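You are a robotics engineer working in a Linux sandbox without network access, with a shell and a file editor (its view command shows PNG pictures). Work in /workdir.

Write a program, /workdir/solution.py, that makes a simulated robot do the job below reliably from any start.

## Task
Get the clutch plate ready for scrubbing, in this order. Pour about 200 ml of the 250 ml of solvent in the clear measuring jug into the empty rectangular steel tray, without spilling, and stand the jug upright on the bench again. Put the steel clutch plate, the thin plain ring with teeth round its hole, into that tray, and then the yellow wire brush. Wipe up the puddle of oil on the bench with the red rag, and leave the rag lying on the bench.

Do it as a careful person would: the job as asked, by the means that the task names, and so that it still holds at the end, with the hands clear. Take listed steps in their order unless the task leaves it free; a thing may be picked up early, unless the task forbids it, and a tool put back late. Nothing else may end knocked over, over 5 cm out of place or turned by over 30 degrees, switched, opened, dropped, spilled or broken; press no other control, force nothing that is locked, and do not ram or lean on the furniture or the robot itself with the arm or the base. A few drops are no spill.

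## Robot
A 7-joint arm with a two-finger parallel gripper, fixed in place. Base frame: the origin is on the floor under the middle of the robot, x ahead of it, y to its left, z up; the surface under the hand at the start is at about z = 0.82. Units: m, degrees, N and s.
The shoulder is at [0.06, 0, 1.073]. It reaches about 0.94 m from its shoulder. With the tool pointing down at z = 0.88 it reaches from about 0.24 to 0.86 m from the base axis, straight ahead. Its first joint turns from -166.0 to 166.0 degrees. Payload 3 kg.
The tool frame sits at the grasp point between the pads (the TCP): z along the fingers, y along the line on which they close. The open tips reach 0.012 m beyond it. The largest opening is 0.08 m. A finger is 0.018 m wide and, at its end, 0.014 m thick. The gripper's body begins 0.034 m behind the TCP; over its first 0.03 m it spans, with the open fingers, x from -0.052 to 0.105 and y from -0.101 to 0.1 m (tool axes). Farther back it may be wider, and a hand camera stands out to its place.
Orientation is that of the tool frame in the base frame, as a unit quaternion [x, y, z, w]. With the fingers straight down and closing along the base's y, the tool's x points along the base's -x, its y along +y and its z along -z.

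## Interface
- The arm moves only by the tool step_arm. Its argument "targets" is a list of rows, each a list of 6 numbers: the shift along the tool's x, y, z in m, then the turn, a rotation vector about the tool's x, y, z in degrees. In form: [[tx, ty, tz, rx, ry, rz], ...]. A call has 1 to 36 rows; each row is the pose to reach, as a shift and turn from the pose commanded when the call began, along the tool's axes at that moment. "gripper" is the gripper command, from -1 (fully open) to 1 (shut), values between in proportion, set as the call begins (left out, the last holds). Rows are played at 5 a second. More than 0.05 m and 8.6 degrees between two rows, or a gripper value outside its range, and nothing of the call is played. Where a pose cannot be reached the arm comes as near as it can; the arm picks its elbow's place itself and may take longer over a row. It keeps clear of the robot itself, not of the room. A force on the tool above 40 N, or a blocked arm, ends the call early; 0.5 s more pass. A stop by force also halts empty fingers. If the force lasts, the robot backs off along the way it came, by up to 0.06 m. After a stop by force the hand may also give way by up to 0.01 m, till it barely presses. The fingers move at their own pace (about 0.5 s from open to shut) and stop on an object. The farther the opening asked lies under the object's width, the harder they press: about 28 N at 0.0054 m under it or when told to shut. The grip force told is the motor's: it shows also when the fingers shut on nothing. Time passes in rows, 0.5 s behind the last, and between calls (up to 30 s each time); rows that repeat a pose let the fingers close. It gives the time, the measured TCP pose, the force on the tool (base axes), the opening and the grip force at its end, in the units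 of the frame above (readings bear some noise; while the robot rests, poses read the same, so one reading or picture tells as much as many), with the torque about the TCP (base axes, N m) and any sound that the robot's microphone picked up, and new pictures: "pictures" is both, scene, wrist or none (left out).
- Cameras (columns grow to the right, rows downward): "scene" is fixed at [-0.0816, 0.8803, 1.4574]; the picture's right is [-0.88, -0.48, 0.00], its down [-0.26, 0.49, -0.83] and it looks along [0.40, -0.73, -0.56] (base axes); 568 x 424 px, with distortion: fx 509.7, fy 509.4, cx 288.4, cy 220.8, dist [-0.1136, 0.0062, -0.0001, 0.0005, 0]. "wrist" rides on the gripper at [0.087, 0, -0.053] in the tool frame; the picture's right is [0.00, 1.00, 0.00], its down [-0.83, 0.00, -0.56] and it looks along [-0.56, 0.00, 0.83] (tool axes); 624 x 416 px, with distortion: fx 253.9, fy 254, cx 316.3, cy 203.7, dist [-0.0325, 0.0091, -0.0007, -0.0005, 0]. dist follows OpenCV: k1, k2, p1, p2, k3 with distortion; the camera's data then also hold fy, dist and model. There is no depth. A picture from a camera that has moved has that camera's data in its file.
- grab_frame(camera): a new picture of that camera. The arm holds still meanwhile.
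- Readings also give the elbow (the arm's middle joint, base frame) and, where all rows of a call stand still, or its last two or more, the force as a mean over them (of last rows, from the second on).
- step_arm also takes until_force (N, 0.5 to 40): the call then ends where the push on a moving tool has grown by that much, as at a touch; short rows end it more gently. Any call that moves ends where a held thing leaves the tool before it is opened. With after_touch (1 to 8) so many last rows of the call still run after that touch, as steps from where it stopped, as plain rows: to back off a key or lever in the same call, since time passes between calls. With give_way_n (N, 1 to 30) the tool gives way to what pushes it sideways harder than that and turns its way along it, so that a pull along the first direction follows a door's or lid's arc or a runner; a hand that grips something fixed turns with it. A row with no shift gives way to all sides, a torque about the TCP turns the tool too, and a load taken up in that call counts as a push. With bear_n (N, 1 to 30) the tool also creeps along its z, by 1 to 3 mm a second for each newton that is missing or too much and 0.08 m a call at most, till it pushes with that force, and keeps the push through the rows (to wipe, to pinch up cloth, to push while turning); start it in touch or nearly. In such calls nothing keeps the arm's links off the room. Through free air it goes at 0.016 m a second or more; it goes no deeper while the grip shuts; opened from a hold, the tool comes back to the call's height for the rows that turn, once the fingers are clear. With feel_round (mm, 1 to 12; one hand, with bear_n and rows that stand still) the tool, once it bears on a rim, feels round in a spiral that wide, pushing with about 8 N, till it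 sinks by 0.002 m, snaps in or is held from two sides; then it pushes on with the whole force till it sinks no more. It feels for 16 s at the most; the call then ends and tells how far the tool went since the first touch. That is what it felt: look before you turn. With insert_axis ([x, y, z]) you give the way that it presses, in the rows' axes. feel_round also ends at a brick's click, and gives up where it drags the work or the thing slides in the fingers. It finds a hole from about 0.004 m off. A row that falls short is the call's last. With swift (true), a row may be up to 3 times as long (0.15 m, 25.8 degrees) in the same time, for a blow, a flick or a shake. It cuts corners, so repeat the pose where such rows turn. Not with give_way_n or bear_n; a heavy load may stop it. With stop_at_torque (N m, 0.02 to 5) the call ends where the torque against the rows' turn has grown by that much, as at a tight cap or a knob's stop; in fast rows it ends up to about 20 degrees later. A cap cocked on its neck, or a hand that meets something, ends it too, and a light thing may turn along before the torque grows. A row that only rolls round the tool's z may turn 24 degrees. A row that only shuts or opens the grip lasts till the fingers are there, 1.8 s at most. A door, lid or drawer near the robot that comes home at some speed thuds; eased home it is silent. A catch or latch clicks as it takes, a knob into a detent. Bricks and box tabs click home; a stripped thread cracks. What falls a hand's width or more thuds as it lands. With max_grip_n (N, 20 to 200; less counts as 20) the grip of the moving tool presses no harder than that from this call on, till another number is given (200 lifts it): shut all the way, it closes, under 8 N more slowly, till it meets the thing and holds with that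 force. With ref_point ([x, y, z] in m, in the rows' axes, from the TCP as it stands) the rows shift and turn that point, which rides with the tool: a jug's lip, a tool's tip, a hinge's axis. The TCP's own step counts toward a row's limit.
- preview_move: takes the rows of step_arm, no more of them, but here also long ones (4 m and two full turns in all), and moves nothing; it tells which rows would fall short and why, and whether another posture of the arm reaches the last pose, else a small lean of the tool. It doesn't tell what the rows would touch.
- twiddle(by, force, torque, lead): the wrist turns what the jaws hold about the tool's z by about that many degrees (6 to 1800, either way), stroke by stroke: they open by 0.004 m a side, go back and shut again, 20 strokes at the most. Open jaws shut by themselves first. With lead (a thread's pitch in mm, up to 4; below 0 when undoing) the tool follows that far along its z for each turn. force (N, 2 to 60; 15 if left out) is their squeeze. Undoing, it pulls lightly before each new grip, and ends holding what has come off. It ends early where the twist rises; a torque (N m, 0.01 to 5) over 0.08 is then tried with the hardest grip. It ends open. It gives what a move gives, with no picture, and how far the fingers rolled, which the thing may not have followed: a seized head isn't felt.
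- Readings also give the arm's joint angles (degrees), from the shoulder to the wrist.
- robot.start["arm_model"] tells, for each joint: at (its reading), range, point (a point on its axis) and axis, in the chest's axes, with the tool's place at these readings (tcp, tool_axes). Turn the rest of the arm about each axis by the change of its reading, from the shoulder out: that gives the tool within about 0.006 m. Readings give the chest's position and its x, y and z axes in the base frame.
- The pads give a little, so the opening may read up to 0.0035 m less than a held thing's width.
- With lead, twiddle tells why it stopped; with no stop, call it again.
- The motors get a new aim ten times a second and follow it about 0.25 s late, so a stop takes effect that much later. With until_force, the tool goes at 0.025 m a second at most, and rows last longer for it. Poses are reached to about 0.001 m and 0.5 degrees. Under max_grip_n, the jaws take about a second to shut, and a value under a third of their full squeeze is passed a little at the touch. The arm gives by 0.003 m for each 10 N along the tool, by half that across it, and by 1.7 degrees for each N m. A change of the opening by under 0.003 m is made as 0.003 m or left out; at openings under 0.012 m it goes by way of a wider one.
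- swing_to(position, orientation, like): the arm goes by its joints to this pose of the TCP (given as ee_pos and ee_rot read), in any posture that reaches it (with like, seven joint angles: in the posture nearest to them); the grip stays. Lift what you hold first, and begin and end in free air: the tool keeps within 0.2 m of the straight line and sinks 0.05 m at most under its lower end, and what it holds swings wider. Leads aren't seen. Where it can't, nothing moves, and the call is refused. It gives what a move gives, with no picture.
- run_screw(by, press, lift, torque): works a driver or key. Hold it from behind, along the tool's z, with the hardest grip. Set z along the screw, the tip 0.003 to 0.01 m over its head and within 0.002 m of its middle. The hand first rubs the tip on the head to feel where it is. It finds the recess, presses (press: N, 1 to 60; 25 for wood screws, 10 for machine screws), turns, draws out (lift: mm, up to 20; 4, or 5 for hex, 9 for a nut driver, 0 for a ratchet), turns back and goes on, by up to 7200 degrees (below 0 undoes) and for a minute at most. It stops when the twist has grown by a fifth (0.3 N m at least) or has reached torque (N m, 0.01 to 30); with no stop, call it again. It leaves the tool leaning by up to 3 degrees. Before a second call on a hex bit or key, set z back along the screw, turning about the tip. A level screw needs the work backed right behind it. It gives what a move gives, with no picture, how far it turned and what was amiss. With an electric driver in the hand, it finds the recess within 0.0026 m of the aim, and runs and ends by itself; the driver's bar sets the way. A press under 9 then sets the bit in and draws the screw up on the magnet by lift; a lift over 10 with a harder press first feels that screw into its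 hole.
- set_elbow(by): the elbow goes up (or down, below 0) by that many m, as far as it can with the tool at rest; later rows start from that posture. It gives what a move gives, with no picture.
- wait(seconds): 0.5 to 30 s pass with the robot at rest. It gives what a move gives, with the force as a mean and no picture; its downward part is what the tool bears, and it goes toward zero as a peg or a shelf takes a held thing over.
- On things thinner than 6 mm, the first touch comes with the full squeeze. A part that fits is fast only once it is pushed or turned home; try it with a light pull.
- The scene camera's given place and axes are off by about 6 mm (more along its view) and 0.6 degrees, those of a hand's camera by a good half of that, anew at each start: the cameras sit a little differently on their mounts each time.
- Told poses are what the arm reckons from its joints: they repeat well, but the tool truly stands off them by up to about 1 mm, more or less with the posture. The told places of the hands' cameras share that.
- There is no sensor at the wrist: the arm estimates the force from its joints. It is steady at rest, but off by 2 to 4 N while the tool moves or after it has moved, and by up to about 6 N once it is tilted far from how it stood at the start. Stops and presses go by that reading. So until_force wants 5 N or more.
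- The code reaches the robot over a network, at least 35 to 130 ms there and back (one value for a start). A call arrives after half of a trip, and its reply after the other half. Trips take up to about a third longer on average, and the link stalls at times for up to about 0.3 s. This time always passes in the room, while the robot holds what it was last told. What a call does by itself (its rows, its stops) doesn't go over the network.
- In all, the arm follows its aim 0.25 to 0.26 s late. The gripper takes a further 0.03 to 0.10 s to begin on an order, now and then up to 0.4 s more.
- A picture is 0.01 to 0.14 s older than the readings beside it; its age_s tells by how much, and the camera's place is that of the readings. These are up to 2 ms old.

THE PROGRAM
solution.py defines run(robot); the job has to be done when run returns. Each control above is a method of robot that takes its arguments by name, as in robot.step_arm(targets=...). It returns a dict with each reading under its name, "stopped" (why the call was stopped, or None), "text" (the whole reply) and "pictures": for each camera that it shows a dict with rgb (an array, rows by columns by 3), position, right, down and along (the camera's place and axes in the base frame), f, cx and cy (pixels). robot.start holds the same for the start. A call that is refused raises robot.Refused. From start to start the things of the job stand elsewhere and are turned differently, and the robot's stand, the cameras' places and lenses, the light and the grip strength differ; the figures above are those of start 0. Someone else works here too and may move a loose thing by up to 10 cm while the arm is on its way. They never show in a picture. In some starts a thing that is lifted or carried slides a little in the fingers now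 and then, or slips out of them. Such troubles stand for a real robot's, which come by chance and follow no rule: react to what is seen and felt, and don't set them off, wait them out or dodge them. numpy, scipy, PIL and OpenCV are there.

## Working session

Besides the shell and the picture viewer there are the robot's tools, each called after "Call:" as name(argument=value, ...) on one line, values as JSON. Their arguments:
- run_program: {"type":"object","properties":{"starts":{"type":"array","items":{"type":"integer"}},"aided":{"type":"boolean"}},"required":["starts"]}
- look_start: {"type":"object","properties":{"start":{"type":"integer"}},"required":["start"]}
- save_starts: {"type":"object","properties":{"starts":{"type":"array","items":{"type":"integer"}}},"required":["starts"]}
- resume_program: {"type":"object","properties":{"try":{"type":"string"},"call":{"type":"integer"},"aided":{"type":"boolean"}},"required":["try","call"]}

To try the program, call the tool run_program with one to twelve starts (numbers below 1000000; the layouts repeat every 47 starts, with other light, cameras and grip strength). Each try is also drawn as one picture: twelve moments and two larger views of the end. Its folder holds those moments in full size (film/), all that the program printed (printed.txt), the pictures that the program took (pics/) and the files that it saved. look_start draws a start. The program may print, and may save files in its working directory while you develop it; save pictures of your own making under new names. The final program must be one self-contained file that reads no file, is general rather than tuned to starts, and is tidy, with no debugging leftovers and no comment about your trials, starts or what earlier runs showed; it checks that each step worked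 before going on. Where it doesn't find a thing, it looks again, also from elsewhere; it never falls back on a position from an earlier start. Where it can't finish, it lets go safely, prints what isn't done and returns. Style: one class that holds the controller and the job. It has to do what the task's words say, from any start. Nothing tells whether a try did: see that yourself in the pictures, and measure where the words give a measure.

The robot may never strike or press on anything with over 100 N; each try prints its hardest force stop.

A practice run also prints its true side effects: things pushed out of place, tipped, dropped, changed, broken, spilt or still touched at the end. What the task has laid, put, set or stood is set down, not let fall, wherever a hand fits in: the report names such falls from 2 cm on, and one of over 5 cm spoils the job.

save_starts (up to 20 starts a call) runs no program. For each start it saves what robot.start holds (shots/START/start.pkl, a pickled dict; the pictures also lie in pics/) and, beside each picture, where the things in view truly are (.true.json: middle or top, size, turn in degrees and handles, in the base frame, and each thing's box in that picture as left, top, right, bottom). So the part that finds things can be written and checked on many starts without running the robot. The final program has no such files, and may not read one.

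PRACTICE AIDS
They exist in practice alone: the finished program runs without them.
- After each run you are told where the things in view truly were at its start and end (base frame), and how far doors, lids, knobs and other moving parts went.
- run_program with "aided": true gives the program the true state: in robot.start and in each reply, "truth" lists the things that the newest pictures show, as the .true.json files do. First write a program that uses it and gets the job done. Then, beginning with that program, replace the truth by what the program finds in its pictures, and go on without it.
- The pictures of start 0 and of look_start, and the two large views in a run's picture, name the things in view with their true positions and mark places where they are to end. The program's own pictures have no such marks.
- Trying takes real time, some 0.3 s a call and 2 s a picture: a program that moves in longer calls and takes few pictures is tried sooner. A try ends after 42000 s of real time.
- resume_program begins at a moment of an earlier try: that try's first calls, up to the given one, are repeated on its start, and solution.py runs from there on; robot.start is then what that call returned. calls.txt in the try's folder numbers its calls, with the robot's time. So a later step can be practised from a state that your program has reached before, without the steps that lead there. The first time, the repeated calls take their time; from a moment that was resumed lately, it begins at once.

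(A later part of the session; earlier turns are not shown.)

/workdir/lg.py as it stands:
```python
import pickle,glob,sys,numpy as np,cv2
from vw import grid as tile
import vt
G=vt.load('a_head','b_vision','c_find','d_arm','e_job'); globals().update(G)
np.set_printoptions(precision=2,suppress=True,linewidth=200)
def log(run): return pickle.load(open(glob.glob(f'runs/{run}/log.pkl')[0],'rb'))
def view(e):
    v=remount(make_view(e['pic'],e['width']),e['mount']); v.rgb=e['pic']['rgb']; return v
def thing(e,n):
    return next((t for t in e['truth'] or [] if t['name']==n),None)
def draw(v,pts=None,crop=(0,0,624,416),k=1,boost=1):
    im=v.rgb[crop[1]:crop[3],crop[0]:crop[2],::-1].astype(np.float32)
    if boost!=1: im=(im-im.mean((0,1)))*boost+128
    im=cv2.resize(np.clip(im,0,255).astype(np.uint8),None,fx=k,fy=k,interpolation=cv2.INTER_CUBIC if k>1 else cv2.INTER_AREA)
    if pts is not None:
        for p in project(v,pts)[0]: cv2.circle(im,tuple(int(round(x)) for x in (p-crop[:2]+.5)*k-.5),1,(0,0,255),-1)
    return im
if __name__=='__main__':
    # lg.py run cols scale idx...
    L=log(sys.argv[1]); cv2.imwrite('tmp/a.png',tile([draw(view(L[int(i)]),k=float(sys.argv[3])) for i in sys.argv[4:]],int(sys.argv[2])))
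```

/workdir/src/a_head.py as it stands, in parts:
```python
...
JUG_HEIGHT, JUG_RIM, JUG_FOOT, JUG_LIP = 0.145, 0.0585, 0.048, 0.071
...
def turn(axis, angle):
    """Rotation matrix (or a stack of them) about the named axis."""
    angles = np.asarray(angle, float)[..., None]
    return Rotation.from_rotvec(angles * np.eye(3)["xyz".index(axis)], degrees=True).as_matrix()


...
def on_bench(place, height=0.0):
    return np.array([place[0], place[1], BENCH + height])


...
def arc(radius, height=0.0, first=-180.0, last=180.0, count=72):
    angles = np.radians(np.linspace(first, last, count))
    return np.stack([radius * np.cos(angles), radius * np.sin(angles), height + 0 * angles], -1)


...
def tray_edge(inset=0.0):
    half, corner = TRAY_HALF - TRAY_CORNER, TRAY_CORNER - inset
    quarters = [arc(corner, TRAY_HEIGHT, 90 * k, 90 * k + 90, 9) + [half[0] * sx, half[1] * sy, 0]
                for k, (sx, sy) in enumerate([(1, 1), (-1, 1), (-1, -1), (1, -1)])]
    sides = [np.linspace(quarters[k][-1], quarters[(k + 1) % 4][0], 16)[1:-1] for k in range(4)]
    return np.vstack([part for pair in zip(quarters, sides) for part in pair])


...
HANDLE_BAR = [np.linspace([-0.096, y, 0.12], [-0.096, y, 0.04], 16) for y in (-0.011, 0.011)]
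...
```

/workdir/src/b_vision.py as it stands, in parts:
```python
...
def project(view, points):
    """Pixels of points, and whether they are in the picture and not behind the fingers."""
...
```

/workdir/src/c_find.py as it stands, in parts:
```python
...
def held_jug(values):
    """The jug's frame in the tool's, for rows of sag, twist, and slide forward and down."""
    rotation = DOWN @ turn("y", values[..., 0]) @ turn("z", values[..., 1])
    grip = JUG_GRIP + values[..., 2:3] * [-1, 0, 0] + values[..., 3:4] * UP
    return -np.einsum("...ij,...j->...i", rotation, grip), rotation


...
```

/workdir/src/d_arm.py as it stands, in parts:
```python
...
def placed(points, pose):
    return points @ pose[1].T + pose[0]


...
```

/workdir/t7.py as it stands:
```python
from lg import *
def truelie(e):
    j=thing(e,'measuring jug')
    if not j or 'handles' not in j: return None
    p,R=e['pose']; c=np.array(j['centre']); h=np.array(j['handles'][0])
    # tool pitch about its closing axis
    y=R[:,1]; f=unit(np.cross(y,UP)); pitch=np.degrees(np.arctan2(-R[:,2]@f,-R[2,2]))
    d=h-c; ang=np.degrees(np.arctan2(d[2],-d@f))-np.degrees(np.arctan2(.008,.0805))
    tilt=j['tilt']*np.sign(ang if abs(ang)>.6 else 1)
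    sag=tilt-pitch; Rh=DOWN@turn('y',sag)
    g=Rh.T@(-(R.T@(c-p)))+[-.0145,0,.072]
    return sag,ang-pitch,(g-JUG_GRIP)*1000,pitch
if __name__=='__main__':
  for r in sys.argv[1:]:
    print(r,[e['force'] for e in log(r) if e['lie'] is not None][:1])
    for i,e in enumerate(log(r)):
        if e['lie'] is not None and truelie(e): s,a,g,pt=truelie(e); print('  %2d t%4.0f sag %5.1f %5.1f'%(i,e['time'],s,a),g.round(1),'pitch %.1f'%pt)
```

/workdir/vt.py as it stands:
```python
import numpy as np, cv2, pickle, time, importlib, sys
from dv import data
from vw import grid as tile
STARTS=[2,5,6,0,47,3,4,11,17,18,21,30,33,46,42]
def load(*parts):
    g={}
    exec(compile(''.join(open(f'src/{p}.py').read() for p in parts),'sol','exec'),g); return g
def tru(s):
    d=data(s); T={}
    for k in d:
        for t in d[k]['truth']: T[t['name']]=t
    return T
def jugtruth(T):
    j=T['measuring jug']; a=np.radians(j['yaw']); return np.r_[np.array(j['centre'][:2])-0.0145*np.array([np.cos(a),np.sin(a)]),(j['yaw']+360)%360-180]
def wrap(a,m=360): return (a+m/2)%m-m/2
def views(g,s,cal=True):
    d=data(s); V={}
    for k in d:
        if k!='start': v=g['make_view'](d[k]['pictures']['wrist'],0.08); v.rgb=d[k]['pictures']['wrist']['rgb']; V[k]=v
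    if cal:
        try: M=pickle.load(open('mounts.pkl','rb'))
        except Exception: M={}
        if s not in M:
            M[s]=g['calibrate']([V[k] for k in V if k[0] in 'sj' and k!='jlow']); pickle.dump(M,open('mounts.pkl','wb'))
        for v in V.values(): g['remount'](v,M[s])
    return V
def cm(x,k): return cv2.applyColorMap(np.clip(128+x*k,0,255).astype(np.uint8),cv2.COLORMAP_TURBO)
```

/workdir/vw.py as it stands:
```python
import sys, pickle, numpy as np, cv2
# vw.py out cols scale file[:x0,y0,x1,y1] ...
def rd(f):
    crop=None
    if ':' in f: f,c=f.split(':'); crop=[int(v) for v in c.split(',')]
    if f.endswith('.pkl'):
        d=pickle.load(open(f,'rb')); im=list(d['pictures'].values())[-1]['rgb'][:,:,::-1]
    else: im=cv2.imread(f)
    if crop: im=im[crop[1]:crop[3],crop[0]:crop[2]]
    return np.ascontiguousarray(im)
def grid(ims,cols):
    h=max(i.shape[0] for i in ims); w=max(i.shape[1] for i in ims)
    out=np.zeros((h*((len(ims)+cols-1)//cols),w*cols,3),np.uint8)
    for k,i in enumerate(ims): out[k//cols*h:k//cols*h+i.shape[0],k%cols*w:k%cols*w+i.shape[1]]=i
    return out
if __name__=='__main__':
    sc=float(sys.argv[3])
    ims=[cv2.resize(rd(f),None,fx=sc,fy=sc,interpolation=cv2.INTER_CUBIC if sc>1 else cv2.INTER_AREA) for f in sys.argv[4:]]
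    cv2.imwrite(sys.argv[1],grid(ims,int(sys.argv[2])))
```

```bash
cd /workdir && cat > t8.py <<'E'
from t7 import *
def shape_pts():
    tip = arc(0.011, 0, 90, 270, 12)[:, [2, 1, 0]] + [-0.096, 0, 0.039]
    return np.vstack([tip, arc(JUG_FOOT, 0.001, 105, 255, 16), *[side[6::3] for side in HANDLE_BAR]])
ims=[]
for r,idx in (('016_start1',(11,12,15,17)),('016_start3',(12,14,17,18))):
    L=log(r)
    for i in idx:
        e=L[i]; v=view(e); s,a,g,pt=truelie(e)
        o,R=held_jug(np.array([s,0,0,0]))
        P=placed(placed(shape_pts(),(o,R)),e['pose'])
        ims.append(draw(v,P,crop=(160,150,470,416),k=1.5,boost=1.5))
cv2.imwrite('tmp/a.png',tile(ims,4))
E
python3 t8.py
```

```text
(no output)
```

View /workdir/tmp/a.png

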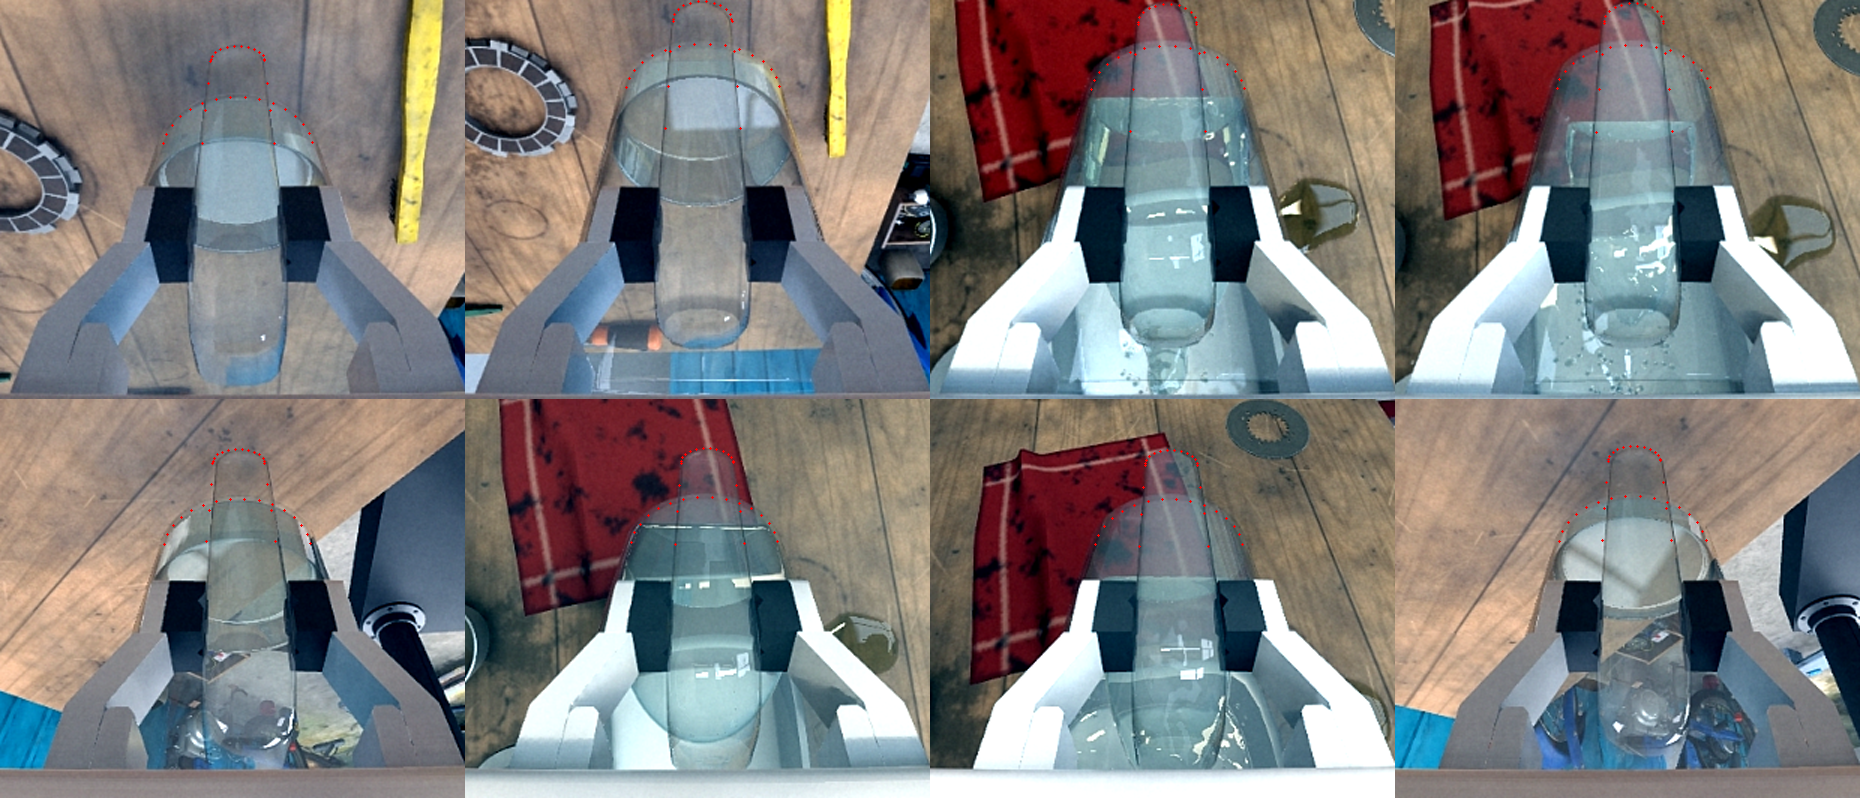

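```bash
cd /workdir && ls runs/016_start7 runs/016_start7/film; cat runs/016_start7/printed.txt; grep -v "look" runs/016_start7/events.txt | sed -n 8,60p | cut -c1-230; grep -n "left the tool" runs/016_start*/calls.txt | cut -c1-300 | head
```

```text
runs/016_start7:
calls.txt
events.txt
film
film.png
log.pkl
pics
printed.txt
solution.py

runs/016_start7/film:
00_0s.png
01_29s.png
02_48s.png
03_73s.png
04_105s.png
05_127s.png
06_158s.png
07_190s.png
08_235s.png
09_292s.png
10_344s.png
11_403s.png
The job is done.
   94   lie [3.281, -2.0, 0.003, 0.004] tilt 75.3 true [73]
  101   lie [5.114, -2.0, 0.005, 0.0] tilt 81.7 true [77]
  115   lie [1.281, -1.0, 0.003, 0.007] tilt 3.8 true [4]
  118 open [0.287, 0.399, 0.944] 103 w 0.022
  143   move-fail put_plate_in_tray/put_in_tray/pick_up/lower [0.624, -0.015, 0.833] [0.624, -0.014, 0.829] w 0.046 stopped in row 9: the force on the tool changed by as much as was aske
  144 shut [0.624, -0.015, 0.833] 46 w 0.029 44.1
  148   move-fail put_plate_in_tray/put_in_tray/lay_in_tray/follow [0.624, -0.015, 0.903] [0.624, -0.015, 0.903] w 0.0 stopped in row 3: the held thing left the tool; the commanded pose is 
  148 open [0.624, -0.015, 0.903] 46 w 0.0
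  181   move-fail put_plate_in_tray/put_in_tray/pick_up/lower [0.616, -0.007, 0.832] [0.617, -0.007, 0.829] w 0.046 stopped in row 9: the force on the tool changed by as much as was aske
  182 shut [0.616, -0.007, 0.832] 46 w 0.028 43.8
  190   move-fail put_plate_in_tray/put_in_tray/lay_in_tray/follow [0.661, 0.313, 0.904] [0.662, 0.315, 0.902] w 0.0 stopped in row 19: the held thing left the tool; the commanded pose is
  190 open [0.661, 0.313, 0.904] 48 w 0.0
  216 shut [0.386, 0.183, 0.835] -8 w 0.014 44.1
  219   move-fail put_brush_in_tray/put_in_tray/lay_in_tray/follow [0.386, 0.183, 0.906] [0.386, 0.183, 0.905] w 0.0 stopped in row 3: the held thing left the tool; the commanded pose is 
  219 open [0.386, 0.183, 0.906] -8 w 0.0
  253 shut [0.415, 0.22, 0.835] -20 w 0.014 44.3
  266 open [0.623, 0.326, 0.844] 105 w 0.014
  319   move-fail wipe_oil/pinch_rag/lower [0.826, 0.16, 0.834] [0.826, 0.16, 0.826] w 0.08 stopped in row 7: the force on the tool changed by as much as was aske
  326 shut [0.828, 0.16, 0.834] 30 w 0.004 6.2
  336   move-fail wipe_oil/rub/drag/lower [0.615, 0.132, 0.835] [0.615, 0.132, 0.826] w 0.002 stopped in row 6: the force on the tool changed by as much as was aske
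  359   move-fail wipe_oil/park_rag/drag/lower [0.716, -0.044, 0.836] [0.715, -0.045, 0.826] w 0.002 stopped in row 6: the force on the tool changed by as much as was aske
  359 open [0.716, -0.044, 0.836] 0 w 0.002
  382 shut [0.289, 0.398, 0.939] 103 w 0.022 43.8
  382   lie [-5.37, 0.333, -0.006, 0.002] tilt 5.5 true [0]
  385   lie [-5.536, 1.0, -0.006, 0.003] tilt 5.5 true [0]
  397 dumped 0.266
```

```bash
cd /workdir && sed -n 75,135p runs/016_start7/calls.txt | cut -c1-200
```

```text
75 114.8 s step_arm
76 115.0 s grab_frame
77 116.6 s step_arm
78 118.4 s step_arm
79 120.1 s step_arm
80 121.7 s step_arm
81 122.5 s step_arm
82 122.7 s grab_frame
83 124.0 s step_arm
84 126.2 s preview_move
85 127.0 s step_arm
86 130.2 s swing_to
87 130.4 s preview_move
88 131.4 s step_arm
89 131.5 s grab_frame
90 131.9 s preview_move
91 132.9 s step_arm
92 134.8 s swing_to
93 135.0 s preview_move
94 136.8 s step_arm
95 136.9 s grab_frame
96 138.4 s step_arm
97 139.9 s step_arm
98 142.6 s step_arm
99 144.4 s step_arm
100 146.0 s step_arm
101 146.2 s preview_move
102 147.5 s step_arm
103 148.9 s step_arm
104 150.3 s step_arm
105 151.8 s step_arm
106 151.9 s preview_move
107 153.1 s step_arm
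108 155.1 s swing_to
109 155.2 s preview_move
110 156.4 s step_arm
111 157.2 s step_arm
112 157.3 s grab_frame
113 157.7 s preview_move
114 158.5 s step_arm
115 159.5 s step_arm
116 161.8 s swing_to
117 161.9 s preview_move
118 163.0 s step_arm
119 163.8 s step_arm
120 163.9 s grab_frame
121 164.2 s preview_move
122 165.2 s step_arm
123 166.3 s step_arm
124 168.6 s swing_to
125 168.7 s preview_move
126 169.7 s step_arm
127 169.9 s grab_frame
128 170.1 s preview_move
129 171.2 s step_arm
130 173.1 s swing_to
131 173.2 s preview_move
132 175.0 s step_arm
133 175.2 s grab_frame
134 176.7 s step_arm
135 178.1 s step_arm
```

```bash
cd /workdir && cat > t9.py <<'E'
from t7 import *
ims=[]
for r,idx in (('016_start1',(12,13,19)),('016_start3',(12,13,19)),('016_start8',(12,13,19))):
    L=log(r)
    for i in idx:
        e=L[i]; v=view(e); t=e['tray']
        P=placed(tray_edge(),(t.place,turn('z',t.yaw)))
        ims.append(draw(v,P))
cv2.imwrite('tmp/a.png',tile(ims,3))
E
python3 t9.py; grep -v look runs/016_start8/events.txt | tail -8 | cut -c1-250
```

```text
  232   move-fail wipe_oil/pinch_rag/lower [0.839, 0.142, 0.834] [0.839, 0.143, 0.826] w 0.08 stopped in row 7: the force on the tool changed by as much as was aske
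  240 shut [0.84, 0.143, 0.834] 0 w 0.003 8.7
  249   move-fail wipe_oil/rub/drag/lower [0.615, 0.131, 0.839] [0.614, 0.13, 0.826] w 0.002 stopped in row 5: the force on the tool changed by as much as was aske
  272   move-fail wipe_oil/park_rag/drag/lower [0.755, -0.013, 0.837] [0.755, -0.013, 0.826] w 0.002 stopped in row 6: the force on the tool changed by as much as was aske
  272 open [0.755, -0.013, 0.837] 0 w 0.002
  293 shut [0.324, 0.316, 0.939] 102 w 0.022 27.7
  293   lie [0.473, 0.0, 0.003, 0.005] tilt 0.5 true [0]
  295   move-fail take_jug [0.324, 0.316, 1.007] [0.324, 0.316, 1.019] w 0.0 stopped in row 10: the held thing left the tool; the commanded pose is
```

View /workdir/tmp/a.png

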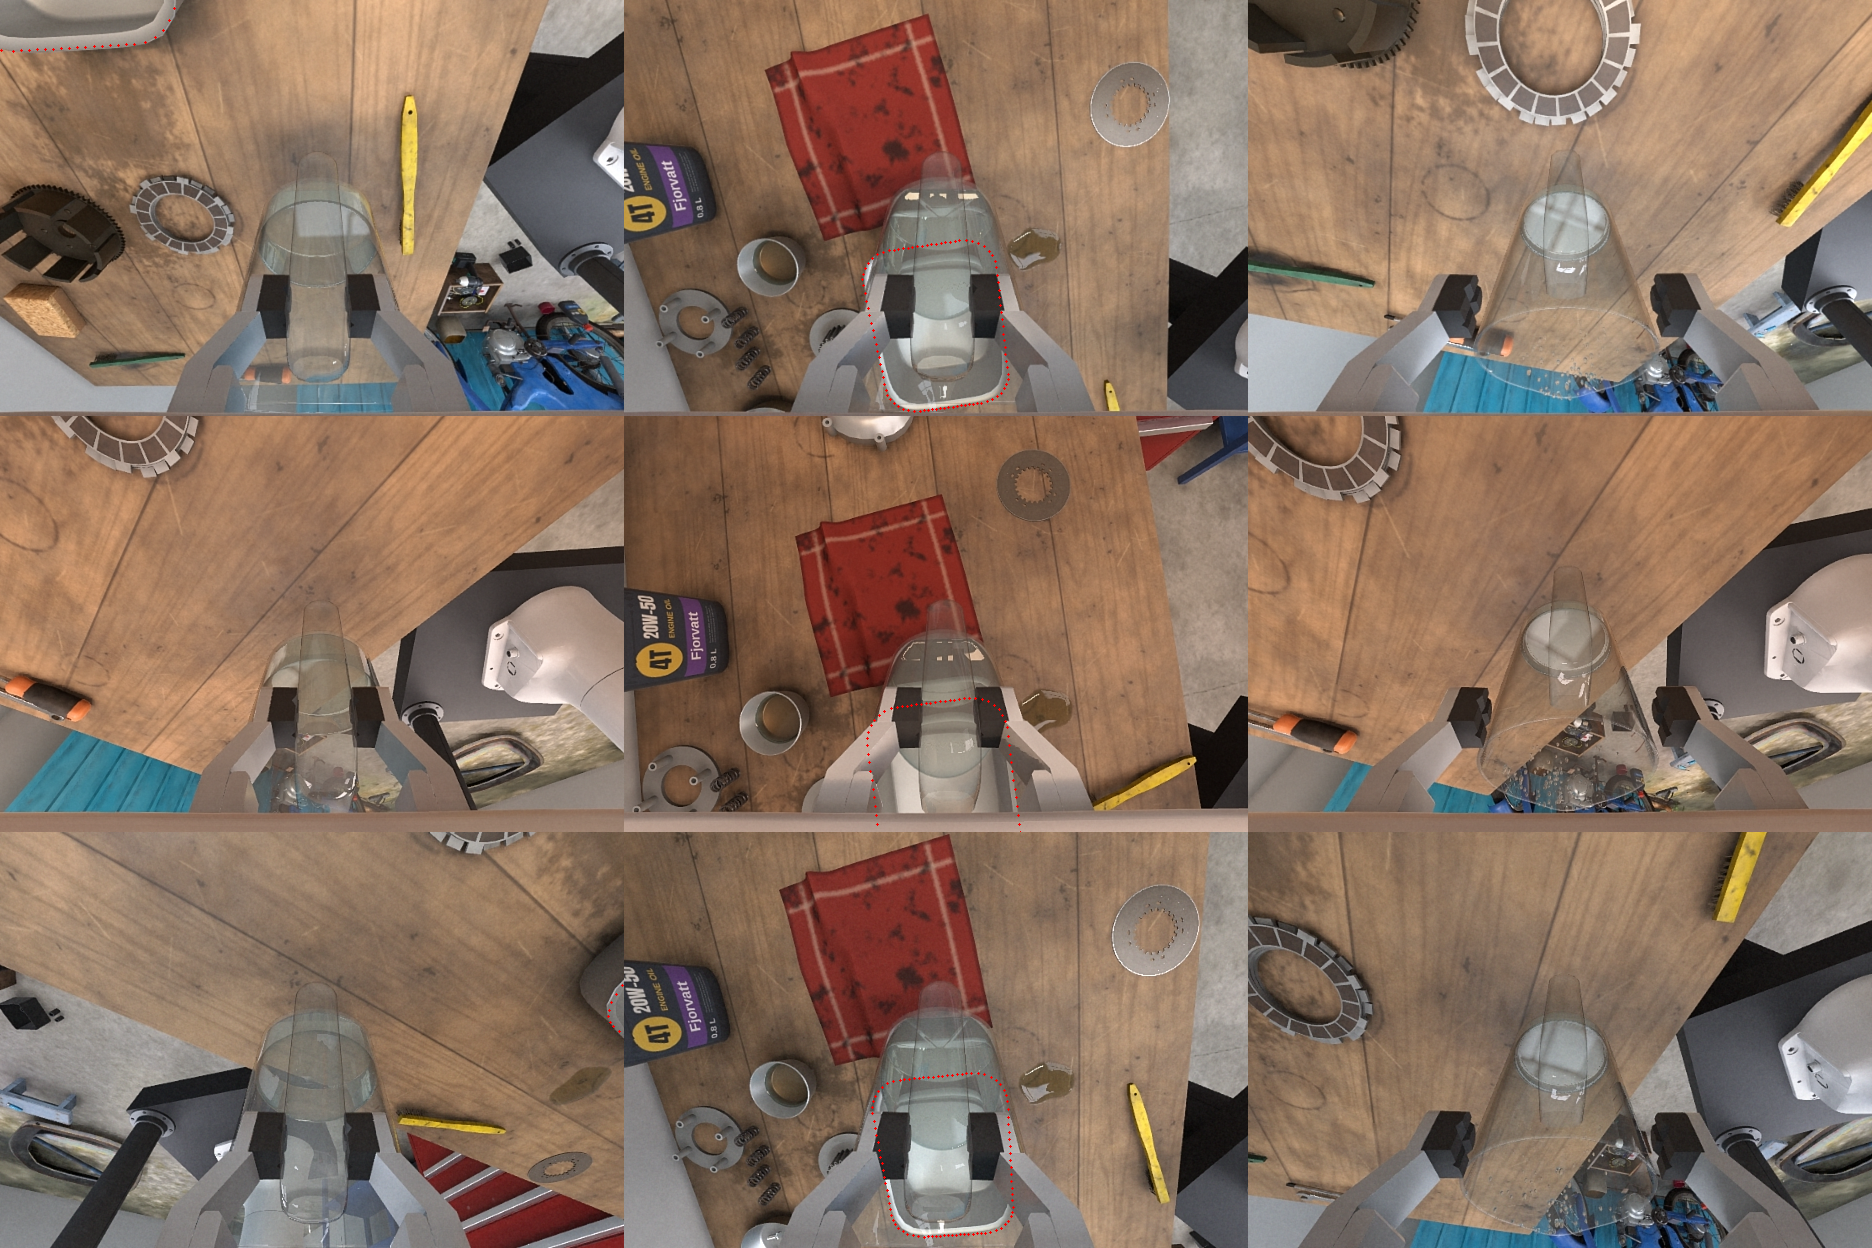

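```bash
cd /workdir && cat > t10.py <<'E'
from lg import *
for r in sys.argv[1:]:
    L=log(r); last={}
    for i,e in enumerate(L):
        for t in e['truth'] or []:
            c=np.array(t.get('centre',t.get('top',[0,0,0])))
            n=t['name']
            if n in last and np.linalg.norm(c-last[n][0])>0.008 and e['lie'] is None and last[n][2] is None:
                print(r,n,'looks',last[n][1],i,last[n][0].round(3),c.round(3),e['tag'][-40:])
            last[n]=(c,i,e['lie'])
E
python3 t10.py 016_start{1,2,3,4,5,6,7,8} | cut -c1-170; sed -n 1,22p runs/016_start4/events.txt | cut -c1-200
```

```text
016_start1 clutch spring looks 8 8 [0.86 0.49 0.83] [0.81 0.54 0.83] pour_solvent/locate/inspect
016_start1 clutch spring looks 8 8 [0.81 0.54 0.83] [0.84 0.52 0.83] pour_solvent/locate/inspect
016_start1 clutch spring looks 8 8 [0.84 0.52 0.83] [0.89 0.47 0.83] pour_solvent/locate/inspect
016_start1 clutch bolt looks 19 19 [0.72 0.61 0.83] [0.74 0.59 0.83] pour_solvent/stand_jug
016_start1 steel clutch plate looks 23 24 [ 0.63 -0.09  0.82] [0.66 0.29 0.82] e_in_tray/put_in_tray/is_in_tray/inspect
016_start1 clutch spring looks 24 24 [0.86 0.49 0.83] [0.81 0.54 0.83] e_in_tray/put_in_tray/is_in_tray/inspect
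016_start1 clutch spring looks 24 24 [0.81 0.54 0.83] [0.84 0.52 0.83] e_in_tray/put_in_tray/is_in_tray/inspect
016_start1 clutch spring looks 24 24 [0.84 0.52 0.83] [0.89 0.47 0.83] e_in_tray/put_in_tray/is_in_tray/inspect
016_start1 yellow wire brush looks 26 27 [0.29 0.29 0.83] [0.31 0.28 0.83] h_in_tray/put_in_tray/is_in_tray/inspect
016_start1 clutch spring looks 24 27 [0.89 0.47 0.83] [0.86 0.49 0.83] h_in_tray/put_in_tray/is_in_tray/inspect
016_start1 clutch spring looks 27 27 [0.86 0.49 0.83] [0.81 0.54 0.83] h_in_tray/put_in_tray/is_in_tray/inspect
016_start1 clutch spring looks 27 27 [0.81 0.54 0.83] [0.84 0.52 0.83] h_in_tray/put_in_tray/is_in_tray/inspect
016_start1 clutch spring looks 27 27 [0.84 0.52 0.83] [0.89 0.47 0.83] h_in_tray/put_in_tray/is_in_tray/inspect
016_start1 clutch spring looks 27 28 [0.89 0.47 0.83] [0.86 0.49 0.83] h_in_tray/put_in_tray/is_in_tray/inspect
016_start1 clutch spring looks 28 28 [0.86 0.49 0.83] [0.89 0.47 0.83] h_in_tray/put_in_tray/is_in_tray/inspect
016_start1 clutch spring looks 28 28 [0.89 0.47 0.83] [0.81 0.54 0.83] h_in_tray/put_in_tray/is_in_tray/inspect
016_start1 clutch spring looks 28 28 [0.81 0.54 0.83] [0.84 0.52 0.83] h_in_tray/put_in_tray/is_in_tray/inspect
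016_start1 yellow wire brush looks 30 31 [0.31 0.28 0.83] [0.67 0.29 0.83] h_in_tray/put_in_tray/is_in_tray/inspect
016_start1 clutch spring looks 28 31 [0.84 0.52 0.83] [0.86 0.49 0.83] h_in_tray/put_in_tray/is_in_tray/inspect
016_start1 clutch spring looks 31 31 [0.86 0.49 0.83] [0.81 0.54 0.83] h_in_tray/put_in_tray/is_in_tray/inspect
016_start1 clutch spring looks 31 31 [0.81 0.54 0.83] [0.84 0.52 0.83] h_in_tray/put_in_tray/is_in_tray/inspect
016_start1 clutch spring looks 31 31 [0.84 0.52 0.83] [0.89 0.47 0.83] h_in_tray/put_in_tray/is_in_tray/inspect
016_start1 clutch spring looks 38 38 [0.89 0.47 0.83] [0.86 0.49 0.83] wipe_oil/locate/inspect
016_start1 clutch spring looks 38 38 [0.86 0.49 0.83] [0.84 0.52 0.83] wipe_oil/locate/inspect
016_start1 clutch spring looks 38 38 [0.84 0.52 0.83] [0.81 0.54 0.83] wipe_oil/locate/inspect
016_start1 red rag looks 38 39 [0.88 0.14 0.82] [0.81 0.09 0.83] wipe_oil/inspect
016_start1 clutch bolt looks 31 40 [0.74 0.59 0.83] [0.72 0.61 0.83] take_jug
016_start1 clutch bolt looks 40 40 [0.72 0.61 0.83] [0.74 0.59 0.83] take_jug
016_start1 clutch bolt looks 40 41 [0.74 0.59 0.83] [0.72 0.61 0.83] take_jug
016_start1 clutch bolt looks 41 41 [0.72 0.61 0.83] [0.74 0.59 0.83] take_jug
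016_start2 clutch spring looks 8 8 [ 0.95 -0.16  0.83] [ 0.95 -0.1   0.83] pour_solvent/locate/inspect
016_start2 clutch spring looks 8 8 [ 0.95 -0.1   0.83] [ 0.96 -0.13  0.83] pour_solvent/locate/inspect
016_start2 clutch spring looks 8 8 [ 0.96 -0.13  0.83] [ 0.96 -0.2   0.83] pour_solvent/locate/inspect
016_start2 steel clutch plate looks 21 22 [ 0.42 -0.52  0.82] [ 0.53 -0.42  0.82] e_in_tray/put_in_tray/is_in_tray/inspect
016_start2 clutch spring looks 22 22 [ 0.95 -0.16  0.83] [ 0.95 -0.1   0.83] e_in_tray/put_in_tray/is_in_tray/inspect
016_start2 clutch spring looks 22 22 [ 0.95 -0.1   0.83] [ 0.96 -0.13  0.83] e_in_tray/put_in_tray/is_in_tray/inspect
016_start2 clutch spring looks 22 22 [ 0.96 -0.13  0.83] [ 0.96 -0.2   0.83] e_in_tray/put_in_tray/is_in_tray/inspect
016_start2 clutch bolt looks 19 22 [0.94 0.03 0.83] [ 0.94 -0.01  0.83] e_in_tray/put_in_tray/is_in_tray/inspect
016_start2 clutch spring looks 22 23 [ 0.96 -0.2   0.83] [ 0.95 -0.16  0.83] e_in_tray/put_in_tray/is_in_tray/inspect
016_start2 clutch spring looks 23 23 [ 0.95 -0.16  0.83] [ 0.96 -0.2   0.83] e_in_tray/put_in_tray/is_in_tray/inspect
016_start2 clutch spring looks 23 23 [ 0.96 -0.2   0.83] [ 0.95 -0.1   0.83] e_in_tray/put_in_tray/is_in_tray/inspect
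016_start2 clutch bolt looks 23 23 [ 0.94 -0.01  0.83] [0.94 0.03 0.83] e_in_tray/put_in_tray/is_in_tray/inspect
016_start2 steel clutch plate looks 25 26 [ 0.53 -0.42  0.82] [ 0.67 -0.16  0.82] e_in_tray/put_in_tray/is_in_tray/inspect
016_start2 clutch spring looks 23 26 [ 0.95 -0.1   0.83] [ 0.95 -0.16  0.83] e_in_tray/put_in_tray/is_in_tray/inspect
016_start2 clutch spring looks 26 26 [ 0.95 -0.16  0.83] [ 0.95 -0.1   0.83] e_in_tray/put_in_tray/is_in_tray/inspect
016_start2 clutch spring looks 26 26 [ 0.95 -0.1   0.83] [ 0.96 -0.13  0.83] e_in_tray/put_in_tray/is_in_tray/inspect
016_start2 clutch spring looks 26 26 [ 0.96 -0.13  0.83] [ 0.96 -0.2   0.83] e_in_tray/put_in_tray/is_in_tray/inspect
016_start2 clutch bolt looks 23 26 [0.94 0.03 0.83] [ 0.94 -0.01  0.83] e_in_tray/put_in_tray/is_in_tray/inspect
016_start2 yellow wire brush looks 28 29 [ 0.45 -0.08  0.83] [ 0.67 -0.16  0.83] h_in_tray/put_in_tray/is_in_tray/inspect
016_start2 clutch spring looks 26 29 [ 0.96 -0.2   0.83] [ 0.95 -0.16  0.83] h_in_tray/put_in_tray/is_in_tray/inspect
016_start2 clutch spring looks 29 29 [ 0.95 -0.16  0.83] [ 0.95 -0.1   0.83] h_in_tray/put_in_tray/is_in_tray/inspect
016_start2 clutch spring looks 29 29 [ 0.95 -0.1   0.83] [ 0.96 -0.13  0.83] h_in_tray/put_in_tray/is_in_tray/inspect
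016_start2 clutch spring looks 29 29 [ 0.96 -0.13  0.83] [ 0.96 -0.2   0.83] h_in_tray/put_in_tray/is_in_tray/inspect
016_start2 clutch spring looks 36 36 [ 0.96 -0.2   0.83] [ 0.95 -0.16  0.83] wipe_oil/locate/inspect
016_start2 clutch spring looks 36 36 [ 0.95 -0.16  0.83] [ 0.96 -0.13  0.83] wipe_oil/locate/inspect
016_start2 red rag looks 36 37 [ 0.72 -0.42  0.82] [ 0.63 -0.43  0.83] wipe_oil/inspect
016_start2 clutch bolt looks 29 39 [ 0.94 -0.01  0.83] [0.94 0.03 0.83] take_jug
016_start3 clutch spring looks 8 8 [0.79 0.49 0.83] [0.74 0.54 0.83] pour_solvent/locate/inspect
016_start3 clutch spring looks 8 8 [0.74 0.54 0.83] [0.77 0.52 0.83] pour_solvent/locate/inspect
016_start3 clutch spring looks 8 8 [0.77 0.52 0.83] [0.82 0.47 0.83] pour_solvent/locate/inspect
016_start3 steel clutch plate looks 21 22 [ 0.74 -0.12  0.82] [0.59 0.29 0.82] e_in_tray/put_in_tray/is_in_tray/inspect
016_start3 clutch spring looks 22 22 [0.79 0.49 0.83] [0.74 0.54 0.83] e_in_tray/put_in_tray/is_in_tray/inspect
016_start3 clutch spring looks 22 22 [0.74 0.54 0.83] [0.77 0.52 0.83] e_in_tray/put_in_tray/is_in_tray/inspect
016_start3 clutch spring looks 22 22 [0.77 0.52 0.83] [0.82 0.47 0.83] e_in_tray/put_in_tray/is_in_tray/inspect
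016_start3 yellow wire brush looks 24 25 [0.38 0.14 0.83] [0.59 0.28 0.83] h_in_tray/put_in_tray/is_in_tray/inspect
016_start3 clutch spring looks 22 25 [0.82 0.47 0.83] [0.79 0.49 0.83] h_in_tray/put_in_tray/is_in_tray/inspect
016_start3 clutch spring looks 25 25 [0.79 0.49 0.83] [0.74 0.54 0.83] h_in_tray/put_in_tray/is_in_tray/inspect
016_start3 clutch spring looks 25 25 [0.74 0.54 0.83] [0.77 0.52 0.83] h_in_tray/put_in_tray/is_in_tray/inspect
016_start3 clutch spring looks 25 25 [0.77 0.52 0.83] [0.82 0.47 0.83] h_in_tray/put_in_tray/is_in_tray/inspect
016_start3 clutch spring looks 32 32 [0.82 0.47 0.83] [0.79 0.49 0.83] wipe_oil/locate/inspect
016_start3 clutch spring looks 32 32 [0.79 0.49 0.83] [0.77 0.52 0.83] wipe_oil/locate/inspect
016_start3 red rag looks 32 33 [0.81 0.14 0.82] [ 0.68 -0.04  0.83] wipe_oil/inspect
016_start4 clutch spring looks 8 8 [0.72 0.63 0.83] [0.67 0.68 0.83] pour_solvent/locate/inspect
016_start4 clutch spring looks 8 8 [0.67 0.68 0.83] [0.7  0.66 0.83] pour_solvent/locate/inspect
016_start4 clutch spring looks 8 8 [0.7  0.66 0.83] [0.75 0.61 0.83] pour_solvent/locate/inspect
016_start4 steel clutch plate looks 24 25 [0.63 0.04 0.82] [0.52 0.43 0.82] e_in_tray/put_in_tray/is_in_tray/inspect
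016_start4 clutch spring looks 25 25 [0.72 0.63 0.83] [0.67 0.68 0.83] e_in_tray/put_in_tray/is_in_tray/inspect
016_start4 clutch spring looks 25 25 [0.67 0.68 0.83] [0.7  0.66 0.83] e_in_tray/put_in_tray/is_in_tray/inspect
016_start4 clutch spring looks 25 25 [0.7  0.66 0.83] [0.75 0.61 0.83] e_in_tray/put_in_tray/is_in_tray/inspect
016_start4 yellow wire brush looks 27 28 [0.29 0.33 0.83] [0.52 0.43 0.83] h_in_tray/put_in_tray/is_in_tray/inspect
016_start4 clutch spring looks 25 28 [0.75 0.61 0.83] [0.72 0.63 0.83] h_in_tray/put_in_tray/is_in_tray/inspect
016_start4 clutch spring looks 28 28 [0.72 0.63 0.83] [0.67 0.68 0.83] h_in_tray/put_in_tray/is_in_tray/inspect
016_start4 clutch spring looks 28 28 [0.67 0.68 0.83] [0.7  0.66 0.83] h_in_tray/put_in_tray/is_in_tray/inspect
016_start4 clutch spring looks 28 28 [0.7  0.66 0.83] [0.75 0.61 0.83] h_in_tray/put_in_tray/is_in_tray/inspect
016_start4 clutch spring looks 35 35 [0.75 0.61 0.83] [0.72 0.63 0.83] wipe_oil/locate/inspect
016_start4 clutch spring looks 35 35 [0.72 0.63 0.83] [0.7  0.66 0.83] wipe_oil/locate/inspect
016_start4 red rag looks 35 36 [0.73 0.28 0.82] [0.67 0.2  0.83] wipe_oil/inspect
016_start5 clutch spring looks 8 8 [1.   0.49 0.83] [0.95 0.54 0.83] pour_solvent/locate/inspect
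016_start5 clutch spring looks 8 8 [0.95 0.54 0.83] [0.98 0.52 0.83] pour_solvent/locate/inspect
016_start5 clutch spring looks 8 8 [0.98 0.52 0.83] [1.03 0.47 0.83] pour_solvent/locate/inspect
016_start5 steel clutch plate looks 21 22 [0.84 0.02 0.82] [0.8  0.29 0.82] e_in_tray/put_in_tray/is_in_tray/inspect
016_start5 clutch spring looks 22 22 [1.   0.49 0.83] [0.95 0.54 0.83] e_in_tray/put_in_tray/is_in_tray/inspect
016_start5 clutch spring looks 22 22 [0.95 0.54 0.83] [0.98 0.52 0.83] e_in_tray/put_in_tray/is_in_tray/inspect
016_start5 clutch spring looks 22 22 [0.98 0.52 0.83] [1.03 0.47 0.83] e_in_tray/put_in_tray/is_in_tray/inspect
016_start5 yellow wire brush looks 24 25 [0.57 0.11 0.83] [0.8  0.29 0.83] h_in_tray/put_in_tray/is_in_tray/inspect
016_start5 clutch spring looks 22 25 [1.03 0.47 0.83] [1.   0.49 0.83] h_in_tray/put_in_tray/is_in_tray/inspect
016_start5 clutch spring looks 25 25 [1.   0.49 0.83] [0.95 0.54 0.83] h_in_tray/put_in_tray/is_in_tray/inspect
016_start5 clutch spring looks 25 25 [0.95 0.54 0.83] [0.98 0.52 0.83] h_in_tray/put_in_tray/is_in_tray/inspect
016_start5 clutch spring looks 25 25 [0.98 0.52 0.83] [1.03 0.47 0.83] h_in_tray/put_in_tray/is_in_tray/inspect
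016_start6 clutch bolt looks 8 8 [ 0.89 -0.1   0.83] [ 0.89 -0.07  0.83] pour_solvent/locate/inspect
016_start6 clutch spring looks 8 8 [ 0.9  -0.2   0.83] [ 0.91 -0.23  0.83] pour_solvent/locate/inspect
016_start6 steel clutch plate looks 21 22 [ 0.43 -0.49  0.82] [ 0.57 -0.17  0.82] e_in_tray/put_in_tray/is_in_tray/inspect
016_start6 clutch bolt looks 22 22 [ 0.89 -0.1   0.83] [ 0.89 -0.07  0.83] e_in_tray/put_in_tray/is_in_tray/inspect
016_start6 clutch spring looks 22 22 [ 0.9  -0.2   0.83] [ 0.91 -0.23  0.83] e_in_tray/put_in_tray/is_in_tray/inspect
016_start6 yellow wire brush looks 24 25 [ 0.29 -0.2   0.83] [ 0.58 -0.17  0.83] h_in_tray/put_in_tray/is_in_tray/inspect
016_start6 clutch bolt looks 22 25 [ 0.89 -0.07  0.83] [ 0.89 -0.1   0.83] h_in_tray/put_in_tray/is_in_tray/inspect
016_start6 clutch bolt looks 25 25 [ 0.89 -0.1   0.83] [ 0.89 -0.07  0.83] h_in_tray/put_in_tray/is_in_tray/inspect
016_start6 clutch spring looks 22 25 [ 0.91 -0.23  0.83] [ 0.9  -0.2   0.83] h_in_tray/put_in_tray/is_in_tray/inspect
016_start6 clutch spring looks 25 25 [ 0.9  -0.2   0.83] [ 0.91 -0.23  0.83] h_in_tray/put_in_tray/is_in_tray/inspect
016_start6 clutch spring looks 25 32 [ 0.91 -0.23  0.83] [ 0.91 -0.3   0.83] wipe_oil/locate/inspect
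016_start6 clutch spring looks 32 32 [ 0.91 -0.3   0.83] [ 0.9  -0.26  0.83] wipe_oil/locate/inspect
016_start6 clutch spring looks 32 32 [ 0.9  -0.26  0.83] [ 0.91 -0.23  0.83] wipe_oil/locate/inspect
016_start6 clutch spring looks 32 32 [ 0.91 -0.23  0.83] [ 0.9  -0.2   0.83] wipe_oil/locate/inspect
016_start6 red rag looks 32 33 [ 0.67 -0.52  0.82] [ 0.56 -0.52  0.83] wipe_oil/inspect
016_start7 clutch spring looks 8 8 [0.82 0.52 0.83] [0.78 0.57 0.83] pour_solvent/locate/inspect
016_start7 clutch spring looks 8 8 [0.78 0.57 0.83] [0.81 0.55 0.83] pour_solvent/locate/inspect
016_start7 clutch spring looks 8 8 [0.81 0.55 0.83] [0.85 0.51 0.83] pour_solvent/locate/inspect
016_start7 steel clutch plate looks 21 22 [0.59 0.01 0.82] [0.59 0.02 0.82] e_in_tray/put_in_tray/is_in_tray/inspect
016_start7 clutch spring looks 22 22 [0.82 0.52 0.83] [0.78 0.57 0.83] e_in_tray/put_in_tray/is_in_tray/inspect
016_start7 clutch spring looks 22 22 [0.78 0.57 0.83] [0.81 0.55 0.83] e_in_tray/put_in_tray/is_in_tray/inspect
016_start7 clutch spring looks 22 22 [0.81 0.55 0.83] [0.85 0.51 0.83] e_in_tray/put_in_tray/is_in_tray/inspect
016_start7 clutch spring looks 22 23 [0.85 0.51 0.83] [0.82 0.52 0.83] e_in_tray/put_in_tray/is_in_tray/inspect
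016_start7 clutch spring looks 23 23 [0.82 0.52 0.83] [0.85 0.51 0.83] e_in_tray/put_in_tray/is_in_tray/inspect
016_start7 clutch spring looks 23 23 [0.85 0.51 0.83] [0.78 0.57 0.83] e_in_tray/put_in_tray/is_in_tray/inspect
016_start7 steel clutch plate looks 25 26 [0.59 0.02 0.82] [0.61 0.31 0.82] e_in_tray/put_in_tray/is_in_tray/inspect
016_start7 clutch spring looks 23 26 [0.78 0.57 0.83] [0.82 0.52 0.83] e_in_tray/put_in_tray/is_in_tray/inspect
016_start7 clutch spring looks 26 26 [0.82 0.52 0.83] [0.78 0.57 0.83] e_in_tray/put_in_tray/is_in_tray/inspect
016_start7 clutch spring looks 26 26 [0.78 0.57 0.83] [0.81 0.55 0.83] e_in_tray/put_in_tray/is_in_tray/inspect
016_start7 clutch spring looks 26 26 [0.81 0.55 0.83] [0.85 0.51 0.83] e_in_tray/put_in_tray/is_in_tray/inspect
016_start7 yellow wire brush looks 28 29 [0.39 0.18 0.83] [0.41 0.22 0.83] h_in_tray/put_in_tray/is_in_tray/inspect
016_start7 clutch spring looks 26 29 [0.85 0.51 0.83] [0.82 0.52 0.83] h_in_tray/put_in_tray/is_in_tray/inspect
016_start7 clutch spring looks 29 29 [0.82 0.52 0.83] [0.78 0.57 0.83] h_in_tray/put_in_tray/is_in_tray/inspect
016_start7 clutch spring looks 29 29 [0.78 0.57 0.83] [0.81 0.55 0.83] h_in_tray/put_in_tray/is_in_tray/inspect
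016_start7 clutch spring looks 29 29 [0.81 0.55 0.83] [0.85 0.51 0.83] h_in_tray/put_in_tray/is_in_tray/inspect
016_start7 clutch spring looks 29 30 [0.85 0.51 0.83] [0.82 0.52 0.83] h_in_tray/put_in_tray/is_in_tray/inspect
016_start7 clutch spring looks 30 30 [0.82 0.52 0.83] [0.85 0.51 0.83] h_in_tray/put_in_tray/is_in_tray/inspect
016_start7 clutch spring looks 30 30 [0.85 0.51 0.83] [0.78 0.57 0.83] h_in_tray/put_in_tray/is_in_tray/inspect
016_start7 yellow wire brush looks 32 33 [0.41 0.22 0.83] [0.62 0.33 0.84] h_in_tray/put_in_tray/is_in_tray/inspect
016_start7 clutch spring looks 30 33 [0.78 0.57 0.83] [0.82 0.52 0.83] h_in_tray/put_in_tray/is_in_tray/inspect
016_start7 clutch spring looks 33 33 [0.82 0.52 0.83] [0.78 0.57 0.83] h_in_tray/put_in_tray/is_in_tray/inspect
016_start7 clutch spring looks 33 33 [0.78 0.57 0.83] [0.81 0.55 0.83] h_in_tray/put_in_tray/is_in_tray/inspect
016_start7 clutch spring looks 33 33 [0.81 0.55 0.83] [0.85 0.51 0.83] h_in_tray/put_in_tray/is_in_tray/inspect
016_start7 clutch spring looks 40 40 [0.85 0.51 0.83] [0.82 0.52 0.83] wipe_oil/locate/inspect
016_start7 clutch spring looks 40 40 [0.82 0.52 0.83] [0.81 0.55 0.83] wipe_oil/locate/inspect
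016_start7 red rag looks 40 41 [0.84 0.18 0.82] [ 0.72 -0.04  0.83] wipe_oil/inspect
016_start8 clutch spring looks 8 8 [0.82 0.52 0.83] [0.78 0.57 0.83] pour_solvent/locate/inspect
016_start8 clutch spring looks 8 8 [0.78 0.57 0.83] [0.81 0.55 0.83] pour_solvent/locate/inspect
016_start8 clutch spring looks 8 8 [0.81 0.55 0.83] [0.85 0.51 0.83] pour_solvent/locate/inspect
016_start8 steel clutch plate looks 21 22 [ 0.6  -0.06  0.82] [0.62 0.33 0.82] e_in_tray/put_in_tray/is_in_tray/inspect
016_start8 clutch spring looks 22 22 [0.82 0.52 0.83] [0.78 0.57 0.83] e_in_tray/put_in_tray/is_in_tray/inspect
016_start8 clutch spring looks 22 22 [0.78 0.57 0.83] [0.81 0.55 0.83] e_in_tray/put_in_tray/is_in_tray/inspect
016_start8 clutch spring looks 22 22 [0.81 0.55 0.83] [0.85 0.51 0.83] e_in_tray/put_in_tray/is_in_tray/inspect
016_start8 yellow wire brush looks 24 25 [0.39 0.15 0.83] [0.63 0.32 0.83] h_in_tray/put_in_tray/is_in_tray/inspect
016_start8 clutch spring looks 22 25 [0.85 0.51 0.83] [0.82 0.52 0.83] h_in_tray/put_in_tray/is_in_tray/inspect
016_start8 clutch spring looks 25 25 [0.82 0.52 0.83] [0.78 0.57 0.83] h_in_tray/put_in_tray/is_in_tray/inspect
016_start8 clutch spring looks 25 25 [0.78 0.57 0.83] [0.81 0.55 0.83] h_in_tray/put_in_tray/is_in_tray/inspect
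016_start8 clutch spring looks 25 25 [0.81 0.55 0.83] [0.85 0.51 0.83] h_in_tray/put_in_tray/is_in_tray/inspect
016_start8 clutch spring looks 32 32 [0.85 0.51 0.83] [0.82 0.52 0.83] wipe_oil/locate/inspect
016_start8 clutch spring looks 32 32 [0.82 0.52 0.83] [0.81 0.55 0.83] wipe_oil/locate/inspect
016_start8 red rag looks 32 33 [0.84 0.18 0.82] [0.75 0.02 0.83] wipe_oil/inspect
    4 look 0 pour_solvent/survey
    8 look 1 pour_solvent/survey
   11 look 2 pour_solvent/survey
   14 look 3 pour_solvent/survey
   18 look 4 pour_solvent/survey
   26 look 5 pour_solvent/measure_jug/inspect
   29 look 6 pour_solvent/measure_jug/inspect
   34 look 7 pour_solvent/measure_jug/inspect
   40 look 8 pour_solvent/locate/inspect
   46   short pour_solvent/take_jug/fly/travel [0.014, 0.552, 1.039] 225 [41.3, 21.5, 2.3, 92.8, -0.7, 81.9, 0.5]
   52 look 9 pour_solvent/take_jug/measure_jug/inspect
   55 look 10 pour_solvent/take_jug/measure_jug/inspect
   60 look 11 pour_solvent/take_jug/measure_jug/inspect
   71 look 12 pour_solvent/take_jug
   72 look 13 pour_solvent/take_jug
   78 shut [0.018, 0.551, 0.941] 224 w 0.023 35.8
   78 look 14 pour_solvent/take_jug/check_lie/check_lie
   78   lie [4.785, 11.333, 0.002, 0.006] tilt 5.2 true [2]
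   82 look 15 pour_solvent/take_jug/check_lie/check_lie
   82   lie [7.118, 9.0, 0.0, 0.001] tilt 5.7 true [4]
   82 POUR 76
   82   short pour_solvent/pour/pour/plan_pour [0.561, 0.399, 1.056] 104 [22.6, 57.9, 93.1, 109.8, -54.0, 88.9, -188.2]
```

```bash
cd /workdir && cat > t11.py <<'E'
from t7 import *
def jt(e):
    j=thing(e,'measuring jug'); a=np.radians(j['yaw']); return on_bench(np.array(j['centre'][:2])-0.0145*np.array([np.cos(a),np.sin(a)])),j['yaw']+180
if __name__=='__main__':
  ims=[]
  for s in range(1,9):
    L=log(f'016_start{s}')
    e=[e for e in L if e['tag']=='pour_solvent/stand_jug'][0]
    v=view(e); p,yaw=jt(e); c=project(v,p)[0].astype(int)
    ims.append(draw(v,None,crop=(c[0]-75,c[1]-70,c[0]+75,c[1]+70),k=3,boost=2))
  cv2.imwrite('tmp/a.png',tile(ims,4))
E
python3 t11.py
```

```text
(no output)
```

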